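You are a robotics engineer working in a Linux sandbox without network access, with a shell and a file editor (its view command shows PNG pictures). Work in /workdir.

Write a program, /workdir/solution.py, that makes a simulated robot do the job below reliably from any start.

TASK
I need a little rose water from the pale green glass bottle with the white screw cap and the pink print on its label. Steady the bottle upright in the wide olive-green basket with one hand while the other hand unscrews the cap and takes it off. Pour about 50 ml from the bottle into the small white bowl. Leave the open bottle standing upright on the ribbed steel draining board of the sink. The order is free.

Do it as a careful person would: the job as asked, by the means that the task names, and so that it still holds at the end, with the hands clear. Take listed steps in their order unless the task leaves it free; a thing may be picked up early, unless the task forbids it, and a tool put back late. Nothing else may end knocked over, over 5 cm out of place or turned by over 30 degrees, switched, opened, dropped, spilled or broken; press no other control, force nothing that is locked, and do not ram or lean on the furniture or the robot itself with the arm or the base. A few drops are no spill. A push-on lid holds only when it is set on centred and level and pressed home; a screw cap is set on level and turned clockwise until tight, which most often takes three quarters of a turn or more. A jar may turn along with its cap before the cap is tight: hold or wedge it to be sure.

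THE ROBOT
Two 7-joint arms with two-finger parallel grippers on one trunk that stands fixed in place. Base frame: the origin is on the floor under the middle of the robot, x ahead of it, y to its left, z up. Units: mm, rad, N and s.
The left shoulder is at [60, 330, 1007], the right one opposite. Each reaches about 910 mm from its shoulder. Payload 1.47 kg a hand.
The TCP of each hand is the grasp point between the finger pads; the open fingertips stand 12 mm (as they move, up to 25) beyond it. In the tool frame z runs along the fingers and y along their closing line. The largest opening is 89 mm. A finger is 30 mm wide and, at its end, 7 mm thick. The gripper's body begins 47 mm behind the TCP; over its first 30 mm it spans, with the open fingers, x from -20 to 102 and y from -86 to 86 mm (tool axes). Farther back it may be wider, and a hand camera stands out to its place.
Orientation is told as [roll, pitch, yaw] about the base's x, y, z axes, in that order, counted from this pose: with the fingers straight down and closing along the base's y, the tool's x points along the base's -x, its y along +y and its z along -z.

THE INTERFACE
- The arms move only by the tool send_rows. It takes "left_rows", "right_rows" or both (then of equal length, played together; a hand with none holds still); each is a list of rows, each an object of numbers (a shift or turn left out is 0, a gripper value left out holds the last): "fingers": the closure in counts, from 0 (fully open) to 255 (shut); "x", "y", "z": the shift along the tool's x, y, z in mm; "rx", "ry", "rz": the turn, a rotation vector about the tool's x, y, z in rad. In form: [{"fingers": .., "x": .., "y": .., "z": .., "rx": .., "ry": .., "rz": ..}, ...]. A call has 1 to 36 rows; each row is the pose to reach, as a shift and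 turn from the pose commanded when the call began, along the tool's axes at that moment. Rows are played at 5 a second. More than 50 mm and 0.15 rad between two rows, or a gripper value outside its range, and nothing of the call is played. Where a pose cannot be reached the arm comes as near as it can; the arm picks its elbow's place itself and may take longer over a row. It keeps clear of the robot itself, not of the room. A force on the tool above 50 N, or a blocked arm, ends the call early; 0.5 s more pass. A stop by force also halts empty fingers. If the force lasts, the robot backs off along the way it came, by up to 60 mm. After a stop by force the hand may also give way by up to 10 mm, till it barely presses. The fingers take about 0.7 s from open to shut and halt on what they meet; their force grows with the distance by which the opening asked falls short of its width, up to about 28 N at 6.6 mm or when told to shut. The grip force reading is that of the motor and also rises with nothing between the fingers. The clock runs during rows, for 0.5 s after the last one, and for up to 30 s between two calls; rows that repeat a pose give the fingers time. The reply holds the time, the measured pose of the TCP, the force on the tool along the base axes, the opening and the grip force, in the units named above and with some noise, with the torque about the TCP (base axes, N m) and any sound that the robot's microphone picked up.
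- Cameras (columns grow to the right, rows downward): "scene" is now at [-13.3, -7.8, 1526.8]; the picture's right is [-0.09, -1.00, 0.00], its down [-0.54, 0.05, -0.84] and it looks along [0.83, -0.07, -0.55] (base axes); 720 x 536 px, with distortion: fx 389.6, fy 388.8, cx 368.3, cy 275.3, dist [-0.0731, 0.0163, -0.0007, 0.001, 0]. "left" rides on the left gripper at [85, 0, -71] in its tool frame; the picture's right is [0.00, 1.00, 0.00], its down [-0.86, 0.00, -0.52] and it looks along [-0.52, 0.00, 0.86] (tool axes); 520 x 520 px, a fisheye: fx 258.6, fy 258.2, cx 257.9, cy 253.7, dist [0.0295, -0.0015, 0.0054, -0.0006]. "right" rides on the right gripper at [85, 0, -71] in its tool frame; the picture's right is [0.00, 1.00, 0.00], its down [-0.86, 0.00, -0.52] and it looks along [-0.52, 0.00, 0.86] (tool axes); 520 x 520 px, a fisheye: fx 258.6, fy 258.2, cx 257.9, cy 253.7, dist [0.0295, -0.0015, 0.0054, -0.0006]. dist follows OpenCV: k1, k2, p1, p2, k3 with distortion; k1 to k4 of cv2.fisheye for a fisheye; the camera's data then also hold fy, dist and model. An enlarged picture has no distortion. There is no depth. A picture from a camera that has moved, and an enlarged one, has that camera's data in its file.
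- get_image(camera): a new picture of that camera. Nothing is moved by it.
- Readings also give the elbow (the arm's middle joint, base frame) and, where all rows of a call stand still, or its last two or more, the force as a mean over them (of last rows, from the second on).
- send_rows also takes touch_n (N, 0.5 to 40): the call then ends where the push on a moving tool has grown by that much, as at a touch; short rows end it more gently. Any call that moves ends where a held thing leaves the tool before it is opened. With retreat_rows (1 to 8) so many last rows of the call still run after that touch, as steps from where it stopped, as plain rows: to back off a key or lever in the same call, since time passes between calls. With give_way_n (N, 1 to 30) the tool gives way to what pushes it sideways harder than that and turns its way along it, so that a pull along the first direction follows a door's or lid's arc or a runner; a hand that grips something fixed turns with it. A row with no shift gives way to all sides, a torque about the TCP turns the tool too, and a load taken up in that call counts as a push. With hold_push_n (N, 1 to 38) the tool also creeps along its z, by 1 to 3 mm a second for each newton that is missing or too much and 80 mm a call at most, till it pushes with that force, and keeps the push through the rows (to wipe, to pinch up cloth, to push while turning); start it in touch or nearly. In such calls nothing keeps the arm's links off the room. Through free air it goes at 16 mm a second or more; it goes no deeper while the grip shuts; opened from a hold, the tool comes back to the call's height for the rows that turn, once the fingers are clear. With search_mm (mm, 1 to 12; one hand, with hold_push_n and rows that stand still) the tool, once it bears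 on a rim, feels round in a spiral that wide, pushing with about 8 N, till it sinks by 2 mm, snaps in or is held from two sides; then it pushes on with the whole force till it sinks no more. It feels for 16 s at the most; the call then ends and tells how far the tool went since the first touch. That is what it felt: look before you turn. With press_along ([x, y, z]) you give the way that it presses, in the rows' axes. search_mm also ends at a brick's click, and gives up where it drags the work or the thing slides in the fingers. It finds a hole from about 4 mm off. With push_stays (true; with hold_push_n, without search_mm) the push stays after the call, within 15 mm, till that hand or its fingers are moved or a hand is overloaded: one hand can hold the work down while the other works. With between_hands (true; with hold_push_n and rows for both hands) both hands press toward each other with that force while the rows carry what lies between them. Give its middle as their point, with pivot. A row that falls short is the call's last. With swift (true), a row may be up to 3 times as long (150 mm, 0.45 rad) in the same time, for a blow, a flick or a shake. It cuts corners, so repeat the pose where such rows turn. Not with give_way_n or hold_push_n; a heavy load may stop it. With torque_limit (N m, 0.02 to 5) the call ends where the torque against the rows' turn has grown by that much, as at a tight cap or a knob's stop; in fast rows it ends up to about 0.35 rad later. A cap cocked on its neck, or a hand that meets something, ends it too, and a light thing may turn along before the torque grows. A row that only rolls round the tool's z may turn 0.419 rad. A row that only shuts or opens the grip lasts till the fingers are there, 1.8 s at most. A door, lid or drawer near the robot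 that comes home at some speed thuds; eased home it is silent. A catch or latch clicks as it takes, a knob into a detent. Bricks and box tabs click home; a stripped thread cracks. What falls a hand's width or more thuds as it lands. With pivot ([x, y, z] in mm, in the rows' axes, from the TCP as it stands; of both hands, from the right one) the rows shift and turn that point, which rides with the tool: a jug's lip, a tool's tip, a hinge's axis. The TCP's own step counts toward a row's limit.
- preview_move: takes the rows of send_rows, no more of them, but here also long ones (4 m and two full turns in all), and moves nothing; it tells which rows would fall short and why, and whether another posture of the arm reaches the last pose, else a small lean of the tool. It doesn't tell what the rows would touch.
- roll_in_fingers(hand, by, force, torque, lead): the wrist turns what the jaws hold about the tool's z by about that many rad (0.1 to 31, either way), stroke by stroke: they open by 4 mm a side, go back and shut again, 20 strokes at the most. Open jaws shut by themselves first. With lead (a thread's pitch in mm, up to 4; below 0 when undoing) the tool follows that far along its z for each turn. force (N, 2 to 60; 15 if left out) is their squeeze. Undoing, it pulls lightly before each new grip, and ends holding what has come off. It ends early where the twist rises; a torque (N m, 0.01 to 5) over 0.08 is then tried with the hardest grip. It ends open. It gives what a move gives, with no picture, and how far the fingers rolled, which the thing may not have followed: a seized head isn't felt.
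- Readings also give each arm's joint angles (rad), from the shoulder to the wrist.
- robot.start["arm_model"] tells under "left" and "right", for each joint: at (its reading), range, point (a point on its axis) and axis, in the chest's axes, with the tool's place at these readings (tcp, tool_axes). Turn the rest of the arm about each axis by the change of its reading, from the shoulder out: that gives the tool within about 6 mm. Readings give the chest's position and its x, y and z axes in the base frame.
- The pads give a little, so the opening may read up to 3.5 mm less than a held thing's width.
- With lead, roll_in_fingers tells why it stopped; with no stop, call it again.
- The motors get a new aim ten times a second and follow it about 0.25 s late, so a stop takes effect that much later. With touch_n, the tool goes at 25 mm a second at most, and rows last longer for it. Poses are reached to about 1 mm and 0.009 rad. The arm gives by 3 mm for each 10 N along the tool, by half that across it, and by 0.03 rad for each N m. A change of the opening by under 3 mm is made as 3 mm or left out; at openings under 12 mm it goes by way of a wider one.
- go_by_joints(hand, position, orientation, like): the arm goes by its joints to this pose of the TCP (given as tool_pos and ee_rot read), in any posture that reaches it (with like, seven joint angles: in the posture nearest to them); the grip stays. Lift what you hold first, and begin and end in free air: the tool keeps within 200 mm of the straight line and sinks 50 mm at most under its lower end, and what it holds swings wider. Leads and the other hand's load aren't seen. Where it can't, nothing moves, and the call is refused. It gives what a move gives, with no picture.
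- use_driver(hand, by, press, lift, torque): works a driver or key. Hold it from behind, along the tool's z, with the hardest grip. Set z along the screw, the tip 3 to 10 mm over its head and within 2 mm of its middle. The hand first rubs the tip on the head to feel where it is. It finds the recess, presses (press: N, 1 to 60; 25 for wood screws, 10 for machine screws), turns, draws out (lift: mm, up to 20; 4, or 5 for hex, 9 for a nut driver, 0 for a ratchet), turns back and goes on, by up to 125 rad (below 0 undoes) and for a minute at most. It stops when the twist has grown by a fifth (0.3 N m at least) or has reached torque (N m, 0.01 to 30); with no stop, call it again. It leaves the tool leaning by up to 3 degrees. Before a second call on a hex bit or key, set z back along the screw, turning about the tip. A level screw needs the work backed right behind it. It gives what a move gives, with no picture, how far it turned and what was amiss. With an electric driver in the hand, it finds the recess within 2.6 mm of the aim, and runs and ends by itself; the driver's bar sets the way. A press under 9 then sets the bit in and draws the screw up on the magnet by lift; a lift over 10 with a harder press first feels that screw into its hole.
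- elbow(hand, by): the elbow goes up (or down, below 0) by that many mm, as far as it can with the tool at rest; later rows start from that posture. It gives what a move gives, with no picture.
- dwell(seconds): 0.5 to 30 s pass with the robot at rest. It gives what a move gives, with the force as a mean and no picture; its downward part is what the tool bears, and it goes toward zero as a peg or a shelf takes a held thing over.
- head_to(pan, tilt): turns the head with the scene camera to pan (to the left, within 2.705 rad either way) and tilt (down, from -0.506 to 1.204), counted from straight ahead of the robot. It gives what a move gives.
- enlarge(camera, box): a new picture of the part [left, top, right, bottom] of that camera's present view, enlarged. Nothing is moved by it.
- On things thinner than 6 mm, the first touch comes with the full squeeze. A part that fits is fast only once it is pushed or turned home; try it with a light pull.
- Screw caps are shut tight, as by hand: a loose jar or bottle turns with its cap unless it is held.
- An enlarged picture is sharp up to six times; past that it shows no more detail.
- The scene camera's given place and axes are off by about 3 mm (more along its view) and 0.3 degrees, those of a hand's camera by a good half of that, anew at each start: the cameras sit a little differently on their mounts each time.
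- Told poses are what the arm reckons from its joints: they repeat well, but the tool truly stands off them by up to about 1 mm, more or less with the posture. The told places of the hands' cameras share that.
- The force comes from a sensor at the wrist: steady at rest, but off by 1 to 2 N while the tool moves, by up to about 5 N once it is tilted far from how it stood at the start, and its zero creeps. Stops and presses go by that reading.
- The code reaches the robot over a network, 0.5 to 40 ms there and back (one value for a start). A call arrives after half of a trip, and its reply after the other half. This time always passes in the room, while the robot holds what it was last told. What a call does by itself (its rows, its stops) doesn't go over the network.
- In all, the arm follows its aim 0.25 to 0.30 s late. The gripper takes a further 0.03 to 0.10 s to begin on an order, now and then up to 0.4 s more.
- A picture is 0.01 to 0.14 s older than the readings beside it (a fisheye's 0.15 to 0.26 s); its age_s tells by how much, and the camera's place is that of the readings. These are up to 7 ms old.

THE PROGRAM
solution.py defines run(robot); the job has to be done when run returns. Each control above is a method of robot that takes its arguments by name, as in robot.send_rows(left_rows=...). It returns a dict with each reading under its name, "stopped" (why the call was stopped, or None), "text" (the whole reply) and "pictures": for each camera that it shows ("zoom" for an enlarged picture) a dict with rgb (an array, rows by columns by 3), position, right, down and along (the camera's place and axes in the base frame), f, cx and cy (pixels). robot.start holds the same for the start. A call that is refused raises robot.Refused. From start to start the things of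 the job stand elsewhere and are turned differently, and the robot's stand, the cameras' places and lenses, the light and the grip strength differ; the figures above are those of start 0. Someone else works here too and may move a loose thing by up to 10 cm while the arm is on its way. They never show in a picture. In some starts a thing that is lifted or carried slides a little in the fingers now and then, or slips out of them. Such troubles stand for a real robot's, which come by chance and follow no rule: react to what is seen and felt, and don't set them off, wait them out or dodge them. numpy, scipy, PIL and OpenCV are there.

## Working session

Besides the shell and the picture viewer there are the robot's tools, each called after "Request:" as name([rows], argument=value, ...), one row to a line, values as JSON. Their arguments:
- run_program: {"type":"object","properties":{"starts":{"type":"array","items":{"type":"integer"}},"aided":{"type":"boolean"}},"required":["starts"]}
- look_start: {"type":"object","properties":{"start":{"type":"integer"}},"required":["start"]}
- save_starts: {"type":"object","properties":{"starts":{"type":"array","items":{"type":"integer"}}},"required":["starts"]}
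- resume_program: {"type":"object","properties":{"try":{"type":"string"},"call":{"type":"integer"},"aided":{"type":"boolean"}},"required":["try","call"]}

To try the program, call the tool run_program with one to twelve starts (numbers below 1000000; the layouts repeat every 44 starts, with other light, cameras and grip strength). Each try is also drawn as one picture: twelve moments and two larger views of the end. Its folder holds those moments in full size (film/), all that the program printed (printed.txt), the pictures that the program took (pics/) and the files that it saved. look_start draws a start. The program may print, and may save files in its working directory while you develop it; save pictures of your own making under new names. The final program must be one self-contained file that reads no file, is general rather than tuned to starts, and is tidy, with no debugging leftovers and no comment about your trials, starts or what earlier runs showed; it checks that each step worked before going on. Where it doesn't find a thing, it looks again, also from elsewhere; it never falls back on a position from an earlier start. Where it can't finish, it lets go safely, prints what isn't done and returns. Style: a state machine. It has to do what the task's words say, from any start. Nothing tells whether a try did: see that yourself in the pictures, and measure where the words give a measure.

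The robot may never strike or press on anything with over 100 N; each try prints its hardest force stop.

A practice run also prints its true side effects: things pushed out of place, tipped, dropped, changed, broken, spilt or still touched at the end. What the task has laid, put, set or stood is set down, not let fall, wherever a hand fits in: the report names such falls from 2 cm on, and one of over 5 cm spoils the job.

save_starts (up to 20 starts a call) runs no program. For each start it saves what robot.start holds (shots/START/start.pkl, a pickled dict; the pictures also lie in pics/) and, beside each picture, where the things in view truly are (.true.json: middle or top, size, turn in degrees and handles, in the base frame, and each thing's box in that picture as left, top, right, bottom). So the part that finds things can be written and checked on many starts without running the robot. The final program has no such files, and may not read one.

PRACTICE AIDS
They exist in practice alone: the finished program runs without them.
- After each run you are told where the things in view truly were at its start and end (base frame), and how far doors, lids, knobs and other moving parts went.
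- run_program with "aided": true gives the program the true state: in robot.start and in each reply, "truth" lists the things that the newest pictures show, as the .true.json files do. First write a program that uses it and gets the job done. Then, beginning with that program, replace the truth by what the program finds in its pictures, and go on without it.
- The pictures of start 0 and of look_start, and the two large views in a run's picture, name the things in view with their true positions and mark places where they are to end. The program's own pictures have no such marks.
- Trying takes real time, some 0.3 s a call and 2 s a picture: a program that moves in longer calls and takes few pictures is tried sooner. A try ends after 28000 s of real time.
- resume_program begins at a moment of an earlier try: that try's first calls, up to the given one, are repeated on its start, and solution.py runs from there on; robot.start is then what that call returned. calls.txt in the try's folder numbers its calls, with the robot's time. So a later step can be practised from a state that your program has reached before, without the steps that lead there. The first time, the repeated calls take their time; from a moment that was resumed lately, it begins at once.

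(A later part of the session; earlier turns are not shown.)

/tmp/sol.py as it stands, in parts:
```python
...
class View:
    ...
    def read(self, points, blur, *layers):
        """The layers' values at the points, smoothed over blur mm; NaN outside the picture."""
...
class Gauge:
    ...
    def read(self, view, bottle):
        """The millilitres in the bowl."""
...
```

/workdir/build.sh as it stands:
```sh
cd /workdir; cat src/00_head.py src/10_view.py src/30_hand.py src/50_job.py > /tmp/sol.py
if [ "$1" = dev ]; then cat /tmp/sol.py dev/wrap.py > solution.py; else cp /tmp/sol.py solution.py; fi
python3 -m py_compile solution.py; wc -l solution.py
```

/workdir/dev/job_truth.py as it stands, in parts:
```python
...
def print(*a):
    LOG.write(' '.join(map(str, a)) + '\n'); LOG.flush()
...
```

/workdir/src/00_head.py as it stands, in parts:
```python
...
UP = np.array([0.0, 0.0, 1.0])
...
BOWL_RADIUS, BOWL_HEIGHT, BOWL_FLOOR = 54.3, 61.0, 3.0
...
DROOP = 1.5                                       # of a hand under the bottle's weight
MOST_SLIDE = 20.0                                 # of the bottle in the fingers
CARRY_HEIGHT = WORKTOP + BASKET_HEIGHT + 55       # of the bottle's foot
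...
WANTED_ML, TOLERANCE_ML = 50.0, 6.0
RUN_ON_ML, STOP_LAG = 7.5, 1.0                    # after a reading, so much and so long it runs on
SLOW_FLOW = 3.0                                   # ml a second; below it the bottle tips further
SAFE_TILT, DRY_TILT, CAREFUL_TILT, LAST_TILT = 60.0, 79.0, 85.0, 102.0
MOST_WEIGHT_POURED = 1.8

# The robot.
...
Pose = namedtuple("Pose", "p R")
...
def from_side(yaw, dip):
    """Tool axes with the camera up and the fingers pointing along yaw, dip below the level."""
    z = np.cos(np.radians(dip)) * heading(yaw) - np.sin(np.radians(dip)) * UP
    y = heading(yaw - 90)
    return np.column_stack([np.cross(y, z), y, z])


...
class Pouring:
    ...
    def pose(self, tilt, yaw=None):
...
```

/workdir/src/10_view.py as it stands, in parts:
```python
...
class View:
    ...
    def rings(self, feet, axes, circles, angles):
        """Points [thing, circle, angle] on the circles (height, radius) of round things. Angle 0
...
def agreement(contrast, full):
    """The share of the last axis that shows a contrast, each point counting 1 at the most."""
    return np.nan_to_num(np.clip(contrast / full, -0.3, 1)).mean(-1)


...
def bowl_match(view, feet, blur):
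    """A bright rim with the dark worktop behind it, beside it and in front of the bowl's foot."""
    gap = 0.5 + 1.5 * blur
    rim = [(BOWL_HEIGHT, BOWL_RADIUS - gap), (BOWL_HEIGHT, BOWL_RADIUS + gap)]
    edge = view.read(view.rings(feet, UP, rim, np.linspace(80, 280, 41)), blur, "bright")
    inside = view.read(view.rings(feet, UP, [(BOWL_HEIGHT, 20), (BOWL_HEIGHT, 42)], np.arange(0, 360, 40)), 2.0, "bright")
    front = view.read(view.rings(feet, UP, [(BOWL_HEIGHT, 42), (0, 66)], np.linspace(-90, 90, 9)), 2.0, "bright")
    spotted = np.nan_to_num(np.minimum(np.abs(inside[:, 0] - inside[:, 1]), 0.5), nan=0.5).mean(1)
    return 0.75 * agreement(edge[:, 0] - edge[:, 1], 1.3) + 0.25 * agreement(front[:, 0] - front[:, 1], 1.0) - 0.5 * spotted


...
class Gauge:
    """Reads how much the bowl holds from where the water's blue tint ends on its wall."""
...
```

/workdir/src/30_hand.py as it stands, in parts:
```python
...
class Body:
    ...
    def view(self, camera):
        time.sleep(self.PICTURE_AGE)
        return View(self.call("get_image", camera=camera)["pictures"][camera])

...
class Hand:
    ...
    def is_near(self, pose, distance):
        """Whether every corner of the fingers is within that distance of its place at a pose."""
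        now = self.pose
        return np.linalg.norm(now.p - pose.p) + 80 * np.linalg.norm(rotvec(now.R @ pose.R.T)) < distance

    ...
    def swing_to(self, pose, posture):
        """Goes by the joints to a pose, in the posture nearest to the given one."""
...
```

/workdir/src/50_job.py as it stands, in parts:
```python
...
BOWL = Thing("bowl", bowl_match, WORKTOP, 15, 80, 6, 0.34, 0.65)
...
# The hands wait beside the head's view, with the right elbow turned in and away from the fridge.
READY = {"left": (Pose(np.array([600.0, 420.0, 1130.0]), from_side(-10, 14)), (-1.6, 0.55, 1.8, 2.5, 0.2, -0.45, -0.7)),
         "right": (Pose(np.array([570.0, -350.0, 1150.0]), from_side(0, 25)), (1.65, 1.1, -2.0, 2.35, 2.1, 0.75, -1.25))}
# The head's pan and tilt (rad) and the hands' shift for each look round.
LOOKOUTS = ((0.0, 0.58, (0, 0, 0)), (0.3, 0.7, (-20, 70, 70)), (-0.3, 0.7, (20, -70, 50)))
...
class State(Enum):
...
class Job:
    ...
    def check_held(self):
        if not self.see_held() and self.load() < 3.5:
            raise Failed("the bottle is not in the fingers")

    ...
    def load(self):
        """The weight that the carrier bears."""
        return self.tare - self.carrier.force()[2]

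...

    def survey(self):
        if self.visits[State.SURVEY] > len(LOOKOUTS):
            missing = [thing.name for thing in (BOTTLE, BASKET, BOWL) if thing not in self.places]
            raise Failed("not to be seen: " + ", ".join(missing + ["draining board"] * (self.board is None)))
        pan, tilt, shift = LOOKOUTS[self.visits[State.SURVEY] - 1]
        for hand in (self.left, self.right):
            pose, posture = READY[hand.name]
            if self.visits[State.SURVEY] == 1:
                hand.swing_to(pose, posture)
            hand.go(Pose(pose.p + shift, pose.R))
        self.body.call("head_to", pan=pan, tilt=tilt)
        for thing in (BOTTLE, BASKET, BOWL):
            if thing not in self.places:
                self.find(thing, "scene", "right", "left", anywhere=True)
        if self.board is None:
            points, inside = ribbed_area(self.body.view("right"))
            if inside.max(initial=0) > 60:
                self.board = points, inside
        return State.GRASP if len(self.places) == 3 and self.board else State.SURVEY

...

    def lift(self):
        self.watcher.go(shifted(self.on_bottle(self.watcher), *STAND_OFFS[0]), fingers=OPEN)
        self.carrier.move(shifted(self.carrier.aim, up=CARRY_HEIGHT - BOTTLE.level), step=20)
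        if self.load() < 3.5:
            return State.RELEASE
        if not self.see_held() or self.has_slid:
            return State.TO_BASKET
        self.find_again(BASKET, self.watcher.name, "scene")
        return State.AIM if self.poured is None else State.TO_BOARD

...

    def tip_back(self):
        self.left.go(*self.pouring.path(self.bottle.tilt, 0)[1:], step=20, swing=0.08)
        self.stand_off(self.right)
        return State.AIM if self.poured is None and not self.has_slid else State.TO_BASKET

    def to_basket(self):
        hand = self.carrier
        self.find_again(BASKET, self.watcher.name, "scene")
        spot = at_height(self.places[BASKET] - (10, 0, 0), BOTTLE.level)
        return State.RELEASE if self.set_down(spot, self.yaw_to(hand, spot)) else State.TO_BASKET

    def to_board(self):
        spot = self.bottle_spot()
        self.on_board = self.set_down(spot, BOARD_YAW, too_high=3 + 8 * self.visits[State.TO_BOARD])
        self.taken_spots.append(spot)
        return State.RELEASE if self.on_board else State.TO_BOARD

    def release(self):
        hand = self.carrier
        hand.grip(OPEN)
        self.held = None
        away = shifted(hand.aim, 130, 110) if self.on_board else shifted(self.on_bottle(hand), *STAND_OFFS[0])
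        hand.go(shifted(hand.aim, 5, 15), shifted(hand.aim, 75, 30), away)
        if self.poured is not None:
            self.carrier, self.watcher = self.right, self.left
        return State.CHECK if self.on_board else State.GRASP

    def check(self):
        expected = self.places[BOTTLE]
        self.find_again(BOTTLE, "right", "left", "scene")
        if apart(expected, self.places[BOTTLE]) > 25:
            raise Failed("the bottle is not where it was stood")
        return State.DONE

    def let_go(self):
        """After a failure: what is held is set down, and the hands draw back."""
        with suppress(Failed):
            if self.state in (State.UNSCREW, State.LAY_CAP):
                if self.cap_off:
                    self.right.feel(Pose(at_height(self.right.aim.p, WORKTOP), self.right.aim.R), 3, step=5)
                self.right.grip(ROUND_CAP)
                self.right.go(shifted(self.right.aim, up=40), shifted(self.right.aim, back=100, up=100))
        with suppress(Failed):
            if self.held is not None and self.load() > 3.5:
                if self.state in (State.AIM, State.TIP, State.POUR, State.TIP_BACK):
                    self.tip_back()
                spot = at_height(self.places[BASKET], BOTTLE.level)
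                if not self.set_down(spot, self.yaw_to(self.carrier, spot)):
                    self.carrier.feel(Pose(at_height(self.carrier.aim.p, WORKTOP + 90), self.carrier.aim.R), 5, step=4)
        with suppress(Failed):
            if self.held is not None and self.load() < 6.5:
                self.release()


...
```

Request:
run_program(starts=[45,52,54,55,57,58,59,60,61,63,69,71], aided=true)

```text
start 45: the program ran to its end; ended at 205 s after 178 calls; force stops 0; side effects: none; picture: runs/023_start45/film.png
truly, at the start (base frame, mm): bottle of rose water middle [810.0, -110.0, 1018.0], turned -90.0 degrees; white bowl middle [894.0, 155.0, 920.0], turned 152.0 degrees; draining board top [790.0, -250.0, 890.0], turned -90.0 degrees
truly, at the end (base frame, mm): bottle of rose water middle [755.0, -349.0, 1014.0], turned -97.0 degrees; white bowl middle [894.0, 155.0, 920.0], turned 152.0 degrees; draining board top [790.0, -250.0, 890.0], turned -90.0 degrees; lid middle [844.0, -419.0, 898.0], turned 149.0 degrees; herb basket middle [810.0, -110.0, 929.0], turned -90.0 degrees; washer start key middle [650.0, -290.0, 755.0], slid to -0.0 (shut 0.0, open 3.0); programme dial middle [646.0, -60.0, 765.0], turned to 0.0 degrees (shut 0.0, open 120.0); washer power key middle [650.0, -190.0, 755.0], slid to -0.0 (shut 0.0, open 3.0); detergent drawer middle [717.0, 144.0, 763.0], slid to 0.0 (shut 0.0, open 160.0)
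truly, parts that move: back right burner knob turns from 0 (shut) to 160 (open) degrees: 0 at the start, 0 to 0 on the way, 0 at the end; washer start key slides from 0 (shut) to 3 (open) mm: -0 at the start, -0 to -0 on the way, -0 at the end; washer power key slides from 0 (shut) to 3 (open) mm: -0 at the start, -0 to -0 on the way, -0 at the end; programme dial turns from 0 (shut) to 120 (open) degrees: 0 at the start, 0 to 0 on the way, 0 at the end; detergent drawer slides from 0 (shut) to 160 (open) mm: 0 at the start, 0 to 0 on the way, 0 at the end; minute timer turns from 0 (shut) to 300 (open) degrees: 0 at the start, 0 to 0 on the way, 0 at the end
The cap is off.
The bowl holds about 47 ml.
The bottle stands on the draining board.

start 52: the program ran to its end; ended at 211 s after 188 calls; force stops 0; side effects: none; picture: runs/023_start52/film.png
truly, at the start (base frame, mm): bottle of rose water middle [760.0, -60.0, 1018.0], turned -90.0 degrees; white bowl middle [917.0, 244.0, 920.0], turned -174.0 degrees; draining board top [740.0, -200.0, 890.0], turned -90.0 degrees
truly, at the end (base frame, mm): bottle of rose water middle [718.0, -311.0, 1014.0], turned -103.0 degrees; white bowl middle [917.0, 244.0, 920.0], turned -174.0 degrees; draining board top [740.0, -200.0, 890.0], turned -90.0 degrees; lid middle [801.0, -379.0, 898.0], turned 142.0 degrees; herb basket middle [760.0, -60.0, 929.0], turned -90.0 degrees; washer start key middle [600.0, -240.0, 755.0], slid to -0.0 (shut 0.0, open 3.0); programme dial middle [596.0, -10.0, 765.0], turned to 0.0 degrees (shut 0.0, open 120.0); washer power key middle [600.0, -140.0, 755.0], slid to -0.0 (shut 0.0, open 3.0); detergent drawer middle [667.0, 194.0, 763.0],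 slid to 0.0 (shut 0.0, open 160.0)
truly, parts that move: detergent drawer slides from 0 (shut) to 160 (open) mm: 0 at the start, 0 to 0 on the way, 0 at the end; minute timer turns from 0 (shut) to 300 (open) degrees: 0 at the start, 0 to 0 on the way, 0 at the end; back right burner knob turns from 0 (shut) to 160 (open) degrees: 0 at the start, 0 to 0 on the way, 0 at the end; washer start key slides from 0 (shut) to 3 (open) mm: -0 at the start, -0 to -0 on the way, -0 at the end; washer power key slides from 0 (shut) to 3 (open) mm: -0 at the start, -0 to -0 on the way, -0 at the end; programme dial turns from 0 (shut) to 120 (open) degrees: 0 at the start, 0 to 0 on the way, 0 at the end
The cap is off.
The bowl holds about 48 ml.
The bottle stands on the draining board.

start 54: the program ran to its end; ended at 219 s after 197 calls; force stops 0; side effects: none; picture: runs/023_start54/film.png
truly, at the start (base frame, mm): bottle of rose water middle [810.0, -60.0, 1018.0], turned -90.0 degrees; white bowl middle [832.0, 250.0, 920.0], turned 106.0 degrees; draining board top [790.0, -200.0, 890.0], turned -90.0 degrees
truly, at the end (base frame, mm): bottle of rose water middle [782.0, -302.0, 1014.0], turned -105.0 degrees; white bowl middle [832.0, 250.0, 920.0], turned 106.0 degrees; draining board top [790.0, -200.0, 890.0], turned -90.0 degrees; lid middle [869.0, -373.0, 898.0], turned 146.0 degrees; herb basket middle [810.0, -60.0, 929.0], turned -90.0 degrees; washer start key middle [650.0, -240.0, 755.0], slid to -0.0 (shut 0.0, open 3.0); programme dial middle [646.0, -10.0, 765.0], turned to 0.0 degrees (shut 0.0, open 120.0); washer power key middle [650.0, -140.0, 755.0], slid to -0.0 (shut 0.0, open 3.0); tumbler middle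 [1051.0, -307.0, 963.0], turned -26.0 degrees; detergent drawer middle [717.0, 194.0, 763.0], slid to 0.0 (shut 0.0, open 160.0); tumbler middle [1050.0, -229.0, 963.0], turned -132.0 degrees
truly, parts that move: detergent drawer slides from 0 (shut) to 160 (open) mm: 0 at the start, 0 to 0 on the way, 0 at the end; minute timer turns from 0 (shut) to 300 (open) degrees: 0 at the start, 0 to 0 on the way, 0 at the end; back right burner knob turns from 0 (shut) to 160 (open) degrees: 0 at the start, 0 to 0 on the way, 0 at the end; washer start key slides from 0 (shut) to 3 (open) mm: -0 at the start, -0 to -0 on the way, -0 at the end; programme dial turns from 0 (shut) to 120 (open) degrees: 0 at the start, 0 to 0 on the way, 0 at the end; washer power key slides from 0 (shut) to 3 (open) mm: -0 at the start, -0 to -0 on the way, -0 at the end
The cap is off.
The bowl holds about 49 ml.
The bottle stands on the draining board.

start 55: the program ran to its end; ended at 211 s after 192 calls; force stops 0; side effects: none; picture: runs/023_start55/film.png
truly, at the start (base frame, mm): bottle of rose water middle [760.0, -110.0, 1018.0], turned -90.0 degrees; white bowl middle [861.0, 166.0, 920.0], turned -80.0 degrees; draining board top [740.0, -250.0, 890.0], turned -90.0 degrees
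truly, at the end (base frame, mm): bottle of rose water middle [717.0, -348.0, 1014.0], turned -104.0 degrees; white bowl middle [861.0, 166.0, 920.0], turned -80.0 degrees; draining board top [740.0, -250.0, 890.0], turned -90.0 degrees; lid middle [803.0, -424.0, 898.0], turned 148.0 degrees; herb basket middle [760.0, -110.0, 929.0], turned -90.0 degrees; washer start key middle [600.0, -290.0, 755.0], slid to -0.0 (shut 0.0, open 3.0); washer power key middle [600.0, -190.0, 755.0], slid to -0.0 (shut 0.0, open 3.0); programme dial middle [596.0, -60.0, 765.0], turned to 0.0 degrees (shut 0.0, open 120.0); detergent drawer middle [667.0, 144.0, 763.0], slid to 0.0 (shut 0.0, open 160.0)
truly, parts that move: back right burner knob turns from 0 (shut) to 160 (open) degrees: 0 at the start, 0 to 0 on the way, 0 at the end; front right burner knob turns from 0 (shut) to 160 (open) degrees: 0 at the start, 0 to 0 on the way, 0 at the end; minute timer turns from 0 (shut) to 300 (open) degrees: 0 at the start, 0 to 0 on the way, 0 at the end; washer start key slides from 0 (shut) to 3 (open) mm: -0 at the start, -0 to -0 on the way, -0 at the end; washer power key slides from 0 (shut) to 3 (open) mm: -0 at the start, -0 to -0 on the way, -0 at the end; programme dial turns from 0 (shut) to 120 (open) degrees: 0 at the start, 0 to 0 on the way, 0 at the end; detergent drawer slides from 0 (shut) to 160 (open) mm: 0 at the start, 0 to 0 on the way, 0 at the end
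The cap is off.
The bowl holds about 56 ml.
The bottle stands on the draining board.

start 57: the program ran to its end; ended at 211 s after 190 calls; force stops 0; side effects: none; picture: runs/023_start57/film.png
truly, at the start (base frame, mm): bottle of rose water middle [760.0, -10.0, 1018.0], turned -90.0 degrees; white bowl middle [728.0, 315.0, 920.0], turned 3.0 degrees; draining board top [740.0, -150.0, 890.0], turned -90.0 degrees
truly, at the end (base frame, mm): bottle of rose water middle [735.0, -255.0, 1014.0], turned -112.0 degrees; white bowl middle [728.0, 315.0, 920.0], turned 3.0 degrees; draining board top [740.0, -150.0, 890.0], turned -90.0 degrees; lid middle [822.0, -321.0, 898.0], turned 140.0 degrees; herb basket middle [760.0, -10.0, 929.0], turned -90.0 degrees; washer start key middle [600.0, -190.0, 755.0], slid to -0.0 (shut 0.0, open 3.0); programme dial middle [596.0, 40.0, 765.0], turned to 0.0 degrees (shut 0.0, open 120.0); washer power key middle [600.0, -90.0, 755.0], slid to -0.0 (shut 0.0, open 3.0); tumbler middle [1001.0, -257.0, 963.0], turned -26.0 degrees; detergent drawer middle [667.0, 244.0, 763.0], slid to 0.0 (shut 0.0, open 160.0)
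truly, parts that move: detergent drawer slides from 0 (shut) to 160 (open) mm: 0 at the start, 0 to 0 on the way, 0 at the end; minute timer turns from 0 (shut) to 300 (open) degrees: 0 at the start, 0 to 0 on the way, 0 at the end; washer start key slides from 0 (shut) to 3 (open) mm: -0 at the start, -0 to -0 on the way, -0 at the end; programme dial turns from 0 (shut) to 120 (open) degrees: 0 at the start, 0 to 0 on the way, 0 at the end; washer power key slides from 0 (shut) to 3 (open) mm: -0 at the start, -0 to -0 on the way, -0 at the end; back right burner knob turns from 0 (shut) to 160 (open) degrees: 0 at the start, 0 to 0 on the way, 0 at the end
The cap is off.
The bowl holds about 46 ml.
The bottle stands on the draining board.

start 58: the program ran to its end; ended at 209 s after 188 calls; force stops 0; side effects: none; picture: runs/023_start58/film.png
truly, at the start (base frame, mm): bottle of rose water middle [760.0, -110.0, 1018.0], turned -90.0 degrees; white bowl middle [770.0, 170.0, 920.0], turned -122.0 degrees; draining board top [740.0, -250.0, 890.0], turned -90.0 degrees
truly, at the end (base frame, mm): bottle of rose water middle [701.0, -344.0, 1014.0], turned -103.0 degrees; white bowl middle [770.0, 170.0, 920.0], turned -122.0 degrees; draining board top [740.0, -250.0, 890.0], turned -90.0 degrees; lid middle [785.0, -424.0, 898.0], turned 147.0 degrees; herb basket middle [760.0, -110.0, 929.0], turned -90.0 degrees; washer start key middle [600.0, -290.0, 755.0], slid to -0.0 (shut 0.0, open 3.0); washer power key middle [600.0, -190.0, 755.0], slid to -0.0 (shut 0.0, open 3.0); programme dial middle [596.0, -60.0, 765.0], turned to 0.0 degrees (shut 0.0, open 120.0); detergent drawer middle [667.0, 144.0, 763.0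], slid to 0.0 (shut 0.0, open 160.0)
truly, parts that move: back right burner knob turns from 0 (shut) to 160 (open) degrees: 0 at the start, 0 to 0 on the way, 0 at the end; front right burner knob turns from 0 (shut) to 160 (open) degrees: 0 at the start, 0 to 0 on the way, 0 at the end; minute timer turns from 0 (shut) to 300 (open) degrees: 0 at the start, 0 to 0 on the way, 0 at the end; washer start key slides from 0 (shut) to 3 (open) mm: -0 at the start, -0 to -0 on the way, -0 at the end; washer power key slides from 0 (shut) to 3 (open) mm: -0 at the start, -0 to -0 on the way, -0 at the end; programme dial turns from 0 (shut) to 120 (open) degrees: 0 at the start, 0 to 0 on the way, 0 at the end; detergent drawer slides from 0 (shut) to 160 (open) mm: 0 at the start, 0 to 0 on the way, 0 at the end
The cap is off.
The bowl holds about 53 ml.
The bottle stands on the draining board.

start 59: the program ran to its end; ended at 211 s after 184 calls; force stops 0; side effects: none; picture: runs/023_start59/film.png
truly, at the start (base frame, mm): bottle of rose water middle [760.0, -110.0, 1018.0], turned -90.0 degrees; white bowl middle [789.0, 187.0, 920.0], turned -47.0 degrees; draining board top [740.0, -250.0, 890.0], turned -90.0 degrees
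truly, at the end (base frame, mm): bottle of rose water middle [701.0, -347.0, 1014.0], turned -106.0 degrees; white bowl middle [789.0, 187.0, 920.0], turned -47.0 degrees; draining board top [740.0, -250.0, 890.0], turned -90.0 degrees; lid middle [785.0, -414.0, 898.0], turned 146.0 degrees; herb basket middle [760.0, -110.0, 929.0], turned -90.0 degrees; washer start key middle [600.0, -290.0, 755.0], slid to -0.0 (shut 0.0, open 3.0); programme dial middle [596.0, -60.0, 765.0], turned to 0.0 degrees (shut 0.0, open 120.0); washer power key middle [600.0, -190.0, 755.0], slid to -0.0 (shut 0.0, open 3.0); detergent drawer middle [667.0, 144.0, 763.0], slid to 0.0 (shut 0.0, open 160.0)
truly, parts that move: back right burner knob turns from 0 (shut) to 160 (open) degrees: 0 at the start, 0 to 0 on the way, 0 at the end; front right burner knob turns from 0 (shut) to 160 (open) degrees: 0 at the start, 0 to 0 on the way, 0 at the end; minute timer turns from 0 (shut) to 300 (open) degrees: 0 at the start, 0 to 0 on the way, 0 at the end; washer power key slides from 0 (shut) to 3 (open) mm: -0 at the start, -0 to -0 on the way, -0 at the end; programme dial turns from 0 (shut) to 120 (open) degrees: 0 at the start, 0 to 0 on the way, 0 at the end; detergent drawer slides from 0 (shut) to 160 (open) mm: 0 at the start, 0 to 0 on the way, 0 at the end; washer start key slides from 0 (shut) to 3 (open) mm: -0 at the start, -0 to -0 on the way, -0 at the end
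The cap is off.
The bowl holds about 48 ml.
The bottle stands on the draining board.

start 60: the program ran to its end; ended at 203 s after 190 calls; force stops 0; side effects: none; picture: runs/023_start60/film.png
truly, at the start (base frame, mm): bottle of rose water middle [710.0, -60.0, 1018.0], turned -90.0 degrees; white bowl middle [634.0, 230.0, 920.0], turned -28.0 degrees; draining board top [690.0, -200.0, 890.0], turned -90.0 degrees; lid middle [710.0, -60.0, 1137.0], turned -90.0 degrees
truly, at the end (base frame, mm): bottle of rose water middle [680.0, -299.0, 1014.0], turned -108.0 degrees; white bowl middle [634.0, 230.0, 920.0], turned -28.0 degrees; draining board top [690.0, -200.0, 890.0], turned -90.0 degrees; lid middle [768.0, -377.0, 898.0], turned 143.0 degrees; herb basket middle [710.0, -60.0, 929.0], turned -90.0 degrees; washer start key middle [550.0, -240.0, 755.0], slid to -0.0 (shut 0.0, open 3.0); programme dial middle [546.0, -10.0, 765.0], turned to 0.0 degrees (shut 0.0, open 120.0); washer power key middle [550.0, -140.0, 755.0], slid to -0.0 (shut 0.0, open 3.0); detergent drawer middle [617.0, 194.0, 763.0], slid to 0.0 (shut 0.0, open 160.0); tumbler middle [951.0, -307.0, 963.0], turned -26.0 degrees
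truly, parts that move: detergent drawer slides from 0 (shut) to 160 (open) mm: 0 at the start, 0 to 0 on the way, 0 at the end; minute timer turns from 0 (shut) to 300 (open) degrees: 0 at the start, 0 to 0 on the way, 0 at the end; back right burner knob turns from 0 (shut) to 160 (open) degrees: 0 at the start, 0 to 0 on the way, 0 at the end; washer start key slides from 0 (shut) to 3 (open) mm: -0 at the start, -0 to -0 on the way, -0 at the end; washer power key slides from 0 (shut) to 3 (open) mm: -0 at the start, -0 to -0 on the way, -0 at the end; programme dial turns from 0 (shut) to 120 (open) degrees: 0 at the start, 0 to 0 on the way, 0 at the end
The cap is off.
The bowl holds about 49 ml.
The bottle stands on the draining board.

start 61: the program ran to its end; ended at 207 s after 188 calls; force stops 0; side effects: none; picture: runs/023_start61/film.png
truly, at the start (base frame, mm): bottle of rose water middle [760.0, -110.0, 1018.0], turned -90.0 degrees; white bowl middle [782.0, 149.0, 920.0], turned -49.0 degrees; draining board top [740.0, -250.0, 890.0], turned -90.0 degrees; lid middle [760.0, -110.0, 1137.0], turned -90.0 degrees
truly, at the end (base frame, mm): bottle of rose water middle [733.0, -347.0, 1014.0], turned -105.0 degrees; white bowl middle [782.0, 149.0, 920.0], turned -49.0 degrees; draining board top [740.0, -250.0, 890.0], turned -90.0 degrees; lid middle [815.0, -428.0, 898.0], turned 147.0 degrees; herb basket middle [760.0, -110.0, 929.0], turned -90.0 degrees; programme dial middle [596.0, -60.0, 765.0], turned to 0.0 degrees (shut 0.0, open 120.0); tumbler middle [1001.0, -357.0, 963.0], turned -26.0 degrees; detergent drawer middle [667.0, 144.0, 763.0], slid to 0.0 (shut 0.0, open 160.0); tumbler middle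 [1000.0, -278.0, 963.0], turned -132.0 degrees
truly, parts that move: back right burner knob turns from 0 (shut) to 160 (open) degrees: 0 at the start, 0 to 0 on the way, 0 at the end; front right burner knob turns from 0 (shut) to 160 (open) degrees: 0 at the start, 0 to 0 on the way, 0 at the end; minute timer turns from 0 (shut) to 300 (open) degrees: 0 at the start, 0 to 0 on the way, 0 at the end; washer start key slides from 0 (shut) to 3 (open) mm: -0 at the start, -0 to -0 on the way, -0 at the end; washer power key slides from 0 (shut) to 3 (open) mm: -0 at the start, -0 to -0 on the way, -0 at the end; programme dial turns from 0 (shut) to 120 (open) degrees: 0 at the start, 0 to 0 on the way, 0 at the end; detergent drawer slides from 0 (shut) to 160 (open) mm: 0 at the start, 0 to 0 on the way, 0 at the end; sink tap lever turns from 0 (shut) to 35 (open) degrees: -0 at the start, -0 to -0 on the way, -0 at the end
The cap is off.
The bowl holds about 47 ml.
The bottle stands on the draining board.

start 63: the program ran to its end; ended at 237 s after 216 calls; force stops 0; side effects: none; picture: runs/023_start63/film.png
truly, at the start (base frame, mm): bottle of rose water middle [710.0, -110.0, 1018.0], turned -90.0 degrees; white bowl middle [602.0, 160.0, 920.0], turned 121.0 degrees; draining board top [690.0, -250.0, 890.0], turned -90.0 degrees
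truly, at the end (base frame, mm): bottle of rose water middle [685.0, -352.0, 1014.0], turned -101.0 degrees; white bowl middle [602.0, 160.0, 920.0], turned 121.0 degrees; draining board top [690.0, -250.0, 890.0], turned -90.0 degrees; lid middle [762.0, -426.0, 898.0], turned 143.0 degrees; herb basket middle [710.0, -110.0, 929.0], turned -90.0 degrees; washer start key middle [550.0, -290.0, 755.0], slid to -0.0 (shut 0.0, open 3.0); washer power key middle [550.0, -190.0, 755.0], slid to -0.0 (shut 0.0, open 3.0); programme dial middle [546.0, -60.0, 765.0], turned to 0.0 degrees (shut 0.0, open 120.0); detergent drawer middle [617.0, 144.0, 763.0], slid to 0.0 (shut 0.0, open 160.0); tumbler middle [951.0, -357.0, 963.0], turned -26.0 degrees; tumbler middle [950.0, -278.0, 963.0], turned -132.0 degrees
truly, parts that move: back right burner knob turns from 0 (shut) to 160 (open) degrees: 0 at the start, 0 to 0 on the way, 0 at the end; front right burner knob turns from 0 (shut) to 160 (open) degrees: 0 at the start, 0 to 0 on the way, 0 at the end; minute timer turns from 0 (shut) to 300 (open) degrees: 0 at the start, 0 to 0 on the way, 0 at the end; washer power key slides from 0 (shut) to 3 (open) mm: -0 at the start, -0 to -0 on the way, -0 at the end; programme dial turns from 0 (shut) to 120 (open) degrees: 0 at the start, 0 to 0 on the way, 0 at the end; detergent drawer slides from 0 (shut) to 160 (open) mm: 0 at the start, 0 to 0 on the way, 0 at the end; sink tap lever turns from 0 (shut) to 35 (open) degrees: -0 at the start, -0 to -0 on the way, -0 at the end; washer start key slides from 0 (shut) to 3 (open) mm: -0 at the start, -0 to -0 on the way, -0 at the end
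The cap is off.
The bowl holds about 50 ml.
The bottle stands on the draining board.

start 69: the program ran to its end; ended at 218 s after 197 calls; force stops 0; side effects: none; picture: runs/023_start69/film.png
truly, at the start (base frame, mm): bottle of rose water middle [810.0, -10.0, 1018.0], turned -90.0 degrees; white bowl middle [707.0, 311.0, 920.0], turned -59.0 degrees; draining board top [790.0, -150.0, 890.0], turned -90.0 degrees
truly, at the end (base frame, mm): bottle of rose water middle [757.0, -250.0, 1014.0], turned -109.0 degrees; white bowl middle [707.0, 311.0, 920.0], turned -59.0 degrees; draining board top [790.0, -150.0, 890.0], turned -90.0 degrees; lid middle [843.0, -325.0, 898.0], turned 165.0 degrees; herb basket middle [810.0, -10.0, 929.0], turned -90.0 degrees; washer start key middle [650.0, -190.0, 755.0], slid to -0.0 (shut 0.0, open 3.0); programme dial middle [646.0, 40.0, 765.0], turned to 0.0 degrees (shut 0.0, open 120.0); washer power key middle [650.0, -90.0, 755.0], slid to -0.0 (shut 0.0, open 3.0)
truly, parts that move: detergent drawer slides from 0 (shut) to 160 (open) mm: 0 at the start, 0 to 0 on the way, 0 at the end; minute timer turns from 0 (shut) to 300 (open) degrees: 0 at the start, 0 to 0 on the way, 0 at the end; washer start key slides from 0 (shut) to 3 (open) mm: -0 at the start, -0 to -0 on the way, -0 at the end; programme dial turns from 0 (shut) to 120 (open) degrees: 0 at the start, 0 to 0 on the way, 0 at the end; washer power key slides from 0 (shut) to 3 (open) mm: -0 at the start, -0 to -0 on the way, -0 at the end; back right burner knob turns from 0 (shut) to 160 (open) degrees: 0 at the start, 0 to 0 on the way, 0 at the end
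The cap is off.
The bowl holds about 46 ml.
The bottle stands on the draining board.

start 71: the program ran to its end; ended at 212 s after 191 calls; force stops 0; side effects: none; picture: runs/023_start71/film.png
truly, at the start (base frame, mm): bottle of rose water middle [710.0, -60.0, 1018.0], turned -90.0 degrees; white bowl middle [674.0, 180.0, 920.0], turned 40.0 degrees; draining board top [690.0, -200.0, 890.0], turned -90.0 degrees; lid middle [710.0, -60.0, 1137.0], turned -90.0 degrees
truly, at the end (base frame, mm): bottle of rose water middle [678.0, -302.0, 1014.0], turned -102.0 degrees; white bowl middle [674.0, 180.0, 920.0], turned 40.0 degrees; draining board top [690.0, -200.0, 890.0], turned -90.0 degrees; lid middle [759.0, -377.0, 898.0], turned 143.0 degrees; herb basket middle [710.0, -60.0, 929.0], turned -90.0 degrees; washer start key middle [550.0, -240.0, 755.0], slid to -0.0 (shut 0.0, open 3.0); programme dial middle [546.0, -10.0, 765.0], turned to 0.0 degrees (shut 0.0, open 120.0); washer power key middle [550.0, -140.0, 755.0], slid to -0.0 (shut 0.0, open 3.0); detergent drawer middle [617.0, 194.0, 763.0], slid to 0.0 (shut 0.0, open 160.0); tumbler middle [951.0, -307.0, 963.0], turned -26.0 degrees
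truly, parts that move: detergent drawer slides from 0 (shut) to 160 (open) mm: 0 at the start, 0 to 0 on the way, 0 at the end; minute timer turns from 0 (shut) to 300 (open) degrees: 0 at the start, 0 to 0 on the way, 0 at the end; back right burner knob turns from 0 (shut) to 160 (open) degrees: 0 at the start, 0 to 0 on the way, 0 at the end; washer start key slides from 0 (shut) to 3 (open) mm: -0 at the start, -0 to -0 on the way, -0 at the end; washer power key slides from 0 (shut) to 3 (open) mm: -0 at the start, -0 to -0 on the way, -0 at the end; programme dial turns from 0 (shut) to 120 (open) degrees: 0 at the start, 0 to 0 on the way, 0 at the end
The cap is off.
The bowl holds about 45 ml.
The bottle stands on the draining board.
```

```bash
cd /workdir && python3 - <<'E'
import glob,re,numpy as np
D=[]
for d in sorted(glob.glob('runs/023_*')):
    L=open(d+'/log.txt').read().split('\n')
    w=[eval(l[l.index('['):]) for l in L if ' weigh ' in l]
    g=float([l for l in L if 'END' in l][0].split()[-1])
    st=' '.join(l.split()[2][:6] for l in L if 'STATE' in l)
    dw=(np.mean(w[-1])-np.mean(w[-2]))/9.81*1000
    D.append((g,dw)); print(d[-2:],'gauge %.0f weight %.0f'%(g,dw),w[-2],w[-1], len(st.split()))
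D=np.array(D); print(D.mean(0),D.std(0),(D[:,1]-D[:,0]).std()/np.sqrt(len(D)), np.corrcoef(D.T)[0,1])
E
grep STATE runs/023_start63/log.txt | awk '{print $3}' | tr '\n' ' '
```

```text
45 gauge 47 weight 42 [-9.73, -9.73, -9.67, -9.82] [-9.31, -9.24, -9.32, -9.45] 16
52 gauge 48 weight 39 [-9.76, -9.61, -9.68, -9.55] [-9.39, -9.16, -9.27, -9.24] 16
54 gauge 49 weight 31 [-10.4, -10.5, -10.44, -10.41] [-10.14, -10.09, -10.13, -10.16] 16
55 gauge 56 weight 69 [-8.64, -9.01, -9.01, -8.95] [-8.06, -8.23, -8.08, -8.52] 16
57 gauge 46 weight 30 [-9.42, -9.48, -9.36, -9.21] [-9.04, -8.98, -9.15, -9.14] 16
58 gauge 53 weight 42 [-8.81, -8.73, -8.79, -8.84] [-8.31, -8.4, -8.3, -8.51] 16
59 gauge 48 weight 59 [-9.12, -8.94, -9.0, -9.15] [-8.63, -8.55, -8.38, -8.33] 16
60 gauge 49 weight 40 [-9.24, -9.42, -9.5, -9.49] [-9.08, -9.0, -9.03, -8.98] 16
61 gauge 47 weight 62 [-9.37, -9.4, -9.14, -9.49] [-8.81, -8.72, -8.8, -8.63] 16
63 gauge 50 weight 64 [-13.27, -13.24, -13.23, -13.13] [-12.62, -12.61, -12.64, -12.49] 20
69 gauge 46 weight 51 [-9.04, -9.01, -9.43, -9.35] [-8.72, -8.79, -8.67, -8.65] 16
71 gauge 45 weight 59 [-10.31, -10.19, -9.91, -10.07] [-9.3, -9.5, -9.75, -9.63] 16
[48.33696877 48.97213727] [ 3.1492428  12.85619717] 3.55677581623146 0.2888769239945224
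survey grasp unscrew lay_cap lift aim tip pour tip_back to_basket release grasp lift to_basket release grasp lift to_board release check 
```

```bash
cd /workdir && cp -r src /tmp/src_bak && awk 'length>120{print FILENAME": "FNR": "$0}' src/*.py; for f in src/*.py; do echo "$f head:"; head -3 $f | cat -A | cut -c1-40; echo tail; tail -3 $f | cat -A | cut -c1-40; done
```

```text
src/10_view.py: 12:         self.layers = {"bright": (red + green + blue) / 3, "pink": red - green, "blue": blue - red, "olive": green - blue}
src/10_view.py: 117:     inside = view.read(view.rings(feet, UP, [(BOWL_HEIGHT, 20), (BOWL_HEIGHT, 42)], np.arange(0, 360, 40)), 2.0, "bright")
src/10_view.py: 120:     return 0.75 * agreement(edge[:, 0] - edge[:, 1], 1.3) + 0.25 * agreement(front[:, 0] - front[:, 1], 1.0) - 0.5 * spotted
src/50_job.py: 17:          "right": (Pose(np.array([570.0, -350.0, 1150.0]), from_side(0, 25)), (1.65, 1.1, -2.0, 2.35, 2.1, 0.75, -1.25))}
src/50_job.py: 314:         look = partial(self.body.close_up, "right", self.body.view("right"), self.places[BOWL] + BOWL.middle * UP, BOWL.radius)
src/00_head.py head:
"""Pour about 50 ml of rose water into t
$
The left hand steadies the bottle in the
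tail
        return min(choices, key=lambda c
$
$
src/10_view.py head:
$
$
# --------------------------------------
tail
        edges = np.nan_to_num(bands[:-se
        levels = self.volumes[edges.argm
        return float(np.median(np.where(
src/30_hand.py head:
$
$
# --------------------------------------
tail
    def force(self):$
        """The force on the tool, as las
        return np.array(self.reading("co
src/50_job.py head:
$
$
# --------------------------------------
tail
$
def run(robot):$
    Job(robot).run()$
```

View /workdir/runs/023_start63/film.png

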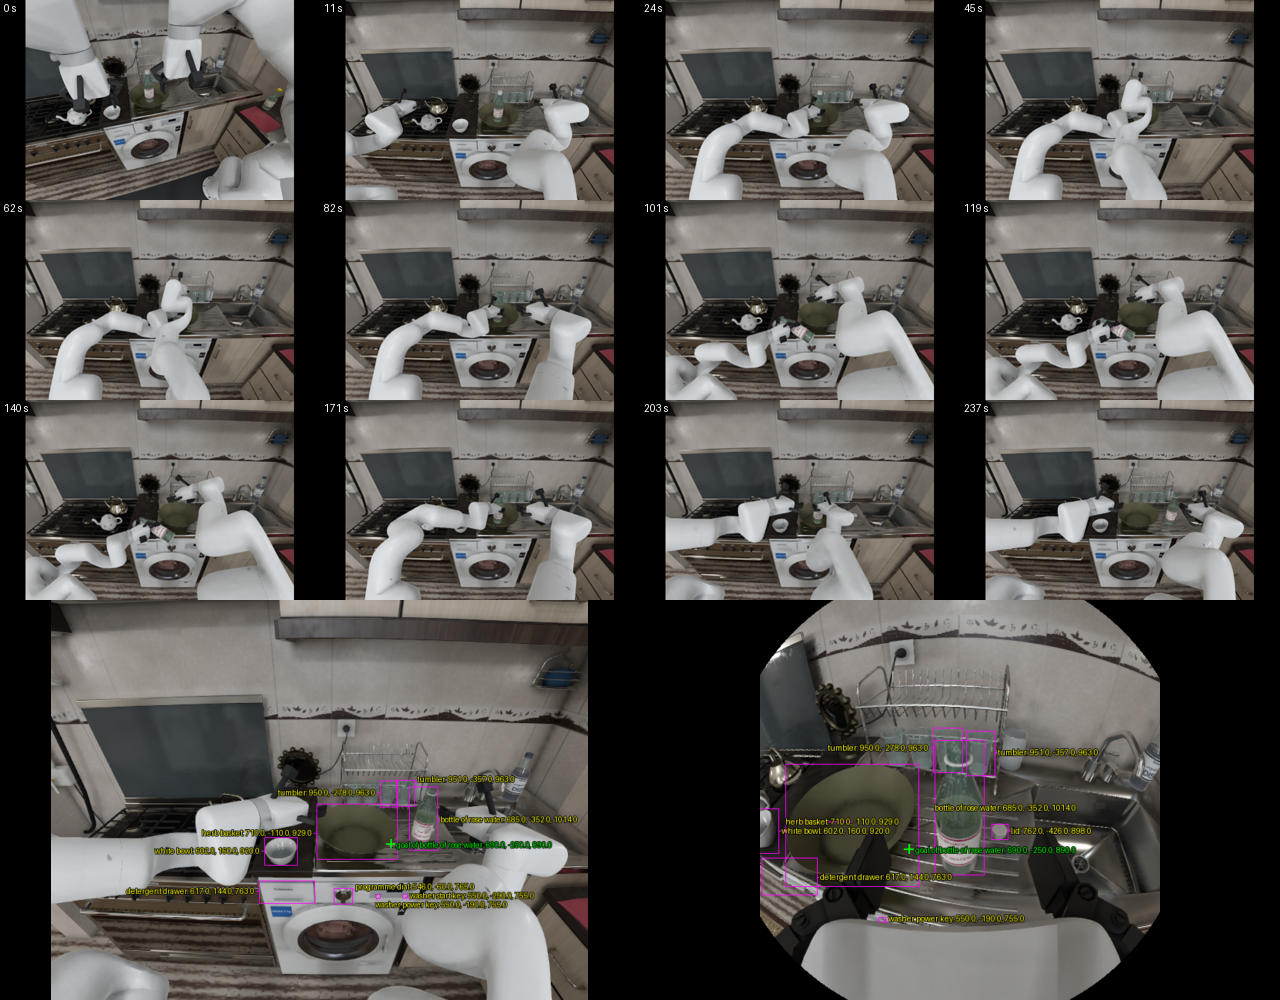

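```bash
cd /workdir && python3 - <<'E'
def sub(f,a,b):
    s=open(f).read(); assert s.count(a)==1,(f,a,s.count(a)); open(f,'w').write(s.replace(a,b))
s=open('src/00_head.py').read().rstrip('\n')+'\n'; open('src/00_head.py','w').write(s)
sub('src/00_head.py','RUN_ON_ML, STOP_LAG = 7.5, 1.0 ','RUN_ON_ML, STOP_LAG = 6.0, 1.0 ')
sub('src/00_head.py','MOST_WEIGHT_POURED = 1.8\n','MOST_WEIGHT_POURED = 1.8                          # ends the pour whatever the camera shows\n')
sub('src/10_view.py','''        self.layers = {"bright": (red + green + blue) / 3, "pink": red - green, "blue": blue - red, "olive": green - blue}
''','''        self.layers = {"bright": (red + green + blue) / 3, "pink": red - green, "blue": blue - red,
                       "olive": green - blue}
''')
sub('src/10_view.py','''    gap = 0.5 + 1.5 * blur
    rim = [(BOWL_HEIGHT, BOWL_RADIUS - gap), (BOWL_HEIGHT, BOWL_RADIUS + gap)]
    edge = view.read(view.rings(feet, UP, rim, np.linspace(80, 280, 41)), blur, "bright")
    inside = view.read(view.rings(feet, UP, [(BOWL_HEIGHT, 20), (BOWL_HEIGHT, 42)], np.arange(0, 360, 40)), 2.0, "bright")
    front = view.read(view.rings(feet, UP, [(BOWL_HEIGHT, 42), (0, 66)], np.linspace(-90, 90, 9)), 2.0, "bright")
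    spotted = np.nan_to_num(np.minimum(np.abs(inside[:, 0] - inside[:, 1]), 0.5), nan=0.5).mean(1)
    return 0.75 * agreement(edge[:, 0] - edge[:, 1], 1.3) + 0.25 * agreement(front[:, 0] - front[:, 1], 1.0) - 0.5 * spotted
''','''    def contrast(circles, angles, smoothing):
        bright = view.read(view.rings(feet, UP, circles, angles), smoothing, "bright")
        return bright[:, 0] - bright[:, 1]

    gap = 0.5 + 1.5 * blur
    rim = [(BOWL_HEIGHT, BOWL_RADIUS - gap), (BOWL_HEIGHT, BOWL_RADIUS + gap)]
    edge = contrast(rim, np.linspace(80, 280, 41), blur)
    inside = contrast([(BOWL_HEIGHT, 20), (BOWL_HEIGHT, 42)], np.arange(0, 360, 40), 2.0)
    front = contrast([(BOWL_HEIGHT, 42), (0, 66)], np.linspace(-90, 90, 9), 2.0)
    spotted = np.nan_to_num(np.minimum(np.abs(inside), 0.5), nan=0.5).mean(1)
    return 0.75 * agreement(edge, 1.3) + 0.25 * agreement(front, 1.0) - 0.5 * spotted
''')
sub('src/50_job.py','''READY = {"left": (Pose(np.array([600.0, 420.0, 1130.0]), from_side(-10, 14)), (-1.6, 0.55, 1.8, 2.5, 0.2, -0.45, -0.7)),
         "right": (Pose(np.array([570.0, -350.0, 1150.0]), from_side(0, 25)), (1.65, 1.1, -2.0, 2.35, 2.1, 0.75, -1.25))}
''','''READY_POSE = {"left": Pose(np.array([600.0, 420.0, 1130.0]), from_side(-10, 14)),
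              "right": Pose(np.array([570.0, -350.0, 1150.0]), from_side(0, 25))}
READY_POSTURE = {"left": (-1.6, 0.55, 1.8, 2.5, 0.2, -0.45, -0.7), "right": (1.65, 1.1, -2.0, 2.35, 2.1, 0.75, -1.25)}
''')
sub('src/50_job.py','''            pose, posture = READY[hand.name]
            if self.visits[State.SURVEY] == 1:
                hand.swing_to(pose, posture)
''','''            pose = READY_POSE[hand.name]
            if self.visits[State.SURVEY] == 1:
                hand.swing_to(pose, READY_POSTURE[hand.name])
''')
sub('src/50_job.py','''        look = partial(self.body.close_up, "right", self.body.view("right"), self.places[BOWL] + BOWL.middle * UP, BOWL.radius)
        gauge = Gauge(look(), self.places[BOWL], self.bottle)
''','''        bowl = self.places[BOWL]
        look = partial(self.body.close_up, "right", self.body.view("right"), bowl + BOWL.middle * UP, BOWL.radius)
        gauge = Gauge(look(), bowl, self.bottle)
''')
# named loads
sub('src/00_head.py','''MOST_SLIDE = 20.0 ''','''LEAST_LOAD = 3.5                                  # on a hand that bears the bottle
MOST_SLIDE = 20.0 ''')
s=open('src/50_job.py').read()
print(s.count('self.load() < 3.5'), s.count('self.load() > 3.5'))
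s=s.replace('self.load() < 3.5','self.load() < LEAST_LOAD').replace('self.load() > 3.5','self.load() > LEAST_LOAD').replace('self.load() < 6.5','self.load() < 2 * LEAST_LOAD')
open('src/50_job.py','w').write(s)
sub('src/50_job.py','''    def survey(self):
''','''    def survey(self):
        """Finds the bottle, the basket, the bowl and the board; each visit looks from elsewhere."""
''')
sub('src/50_job.py','''    def lift(self):
''','''    def lift(self):
        """Lifts the bottle out of the basket. If it stays behind or slides, it is gripped anew."""
''')
sub('src/50_job.py','''    def tip_back(self):
''','''    def tip_back(self):
        """Brings the bottle upright again, and the right hand out of its way."""
''')
sub('src/50_job.py','''    def to_basket(self):
''','''    def to_basket(self):
        """Stands the bottle back in the basket, for a new grip or for the other hand."""
''')
sub('src/50_job.py','''    def to_board(self):
''','''    def to_board(self):
        """Stands the bottle on the ribs; a spot that does not take it is not tried again."""
''')
sub('src/50_job.py','''    def release(self):
''','''    def release(self):
        """The carrier lets go and draws back. Once the water is poured, the right hand carries."""
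''')
sub('src/50_job.py','''    def check(self):
''','''    def check(self):
        """A last look at the bottle, with the hands clear of it."""
''')
sub('src/30_hand.py','''        """Whether every corner of the fingers is within that distance of its place at a pose."""''','''        """Whether the fingers, all along their length, are within that distance of a pose."""''')
E
grep -n READY dev/*.py | head; sh build.sh; awk 'length>120' solution.py; grep -n -i "truth\|trial\b\|start [0-9]\|open(\|pickle\|debug" solution.py; cat -s solution.py | wc -l; python3 - <<'E'
import re
s=open('/workdir/solution.py').read(); print(len(re.findall(r'\n{4,}',s)))
E
python3 dev/mock.py 2>&1 | tail -8 | cut -c1-200
```

```text
3 1
dev/job_truth.py:3:READY = {"left": (Pose(np.array([600.0, 420.0, 1130.0]), from_side(-10, 14)), [-1.6, 0.55, 1.8, 2.5, 0.2, -0.45, -0.7]),
dev/job_truth.py:37:    for h in (L, Rt): h.swing_to(*READY[h.name]); rep(h, 'ready')
930 solution.py
898
0
25 t 187 calls 188 pics 83 ml 54 bottle [ -44.3 -250.1    0. ] cap [  38.8 -321.3   -1.9] {'held unseen right@to_basket': 141} []
26 t 180 calls 180 pics 81 ml 54 bottle [ -44.3 -250.1    0. ] cap [  38.9 -321.2   -1.9] {} []
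27 t 180 calls 180 pics 81 ml 54 bottle [ -44.2 -250.     0. ] cap [  38.9 -321.2   -1.9] {} []
28 t 182 calls 181 pics 82 ml 54 bottle [ -44.2 -250.     0. ] cap [  38.9 -321.2   -1.9] {} []
29 t 181 calls 181 pics 82 ml 54 bottle [ -44.3 -250.     0. ] cap [  38.9 -321.3   -1.9] {} []
30 t 181 calls 180 pics 81 ml 54 bottle [ -44.3 -250.1    0. ] cap [  38.8 -321.3   -1.9] {} []
31 t 181 calls 180 pics 81 ml 54 bottle [ -44.3 -250.1    0. ] cap [  38.8 -321.3   -1.9] {} []
{'q2l': (0.39, 'grasp', 9), '-jumpl': (-0.28, 'release', 22), 'liml': (0.34, 'pour', 19), 'sparel': (21.55, 'tip', 28), 'hands': (13.7, 'unscrew', 29), 'topl': (0.93, 'to_basket', 28), '-gripoff': (-3
```

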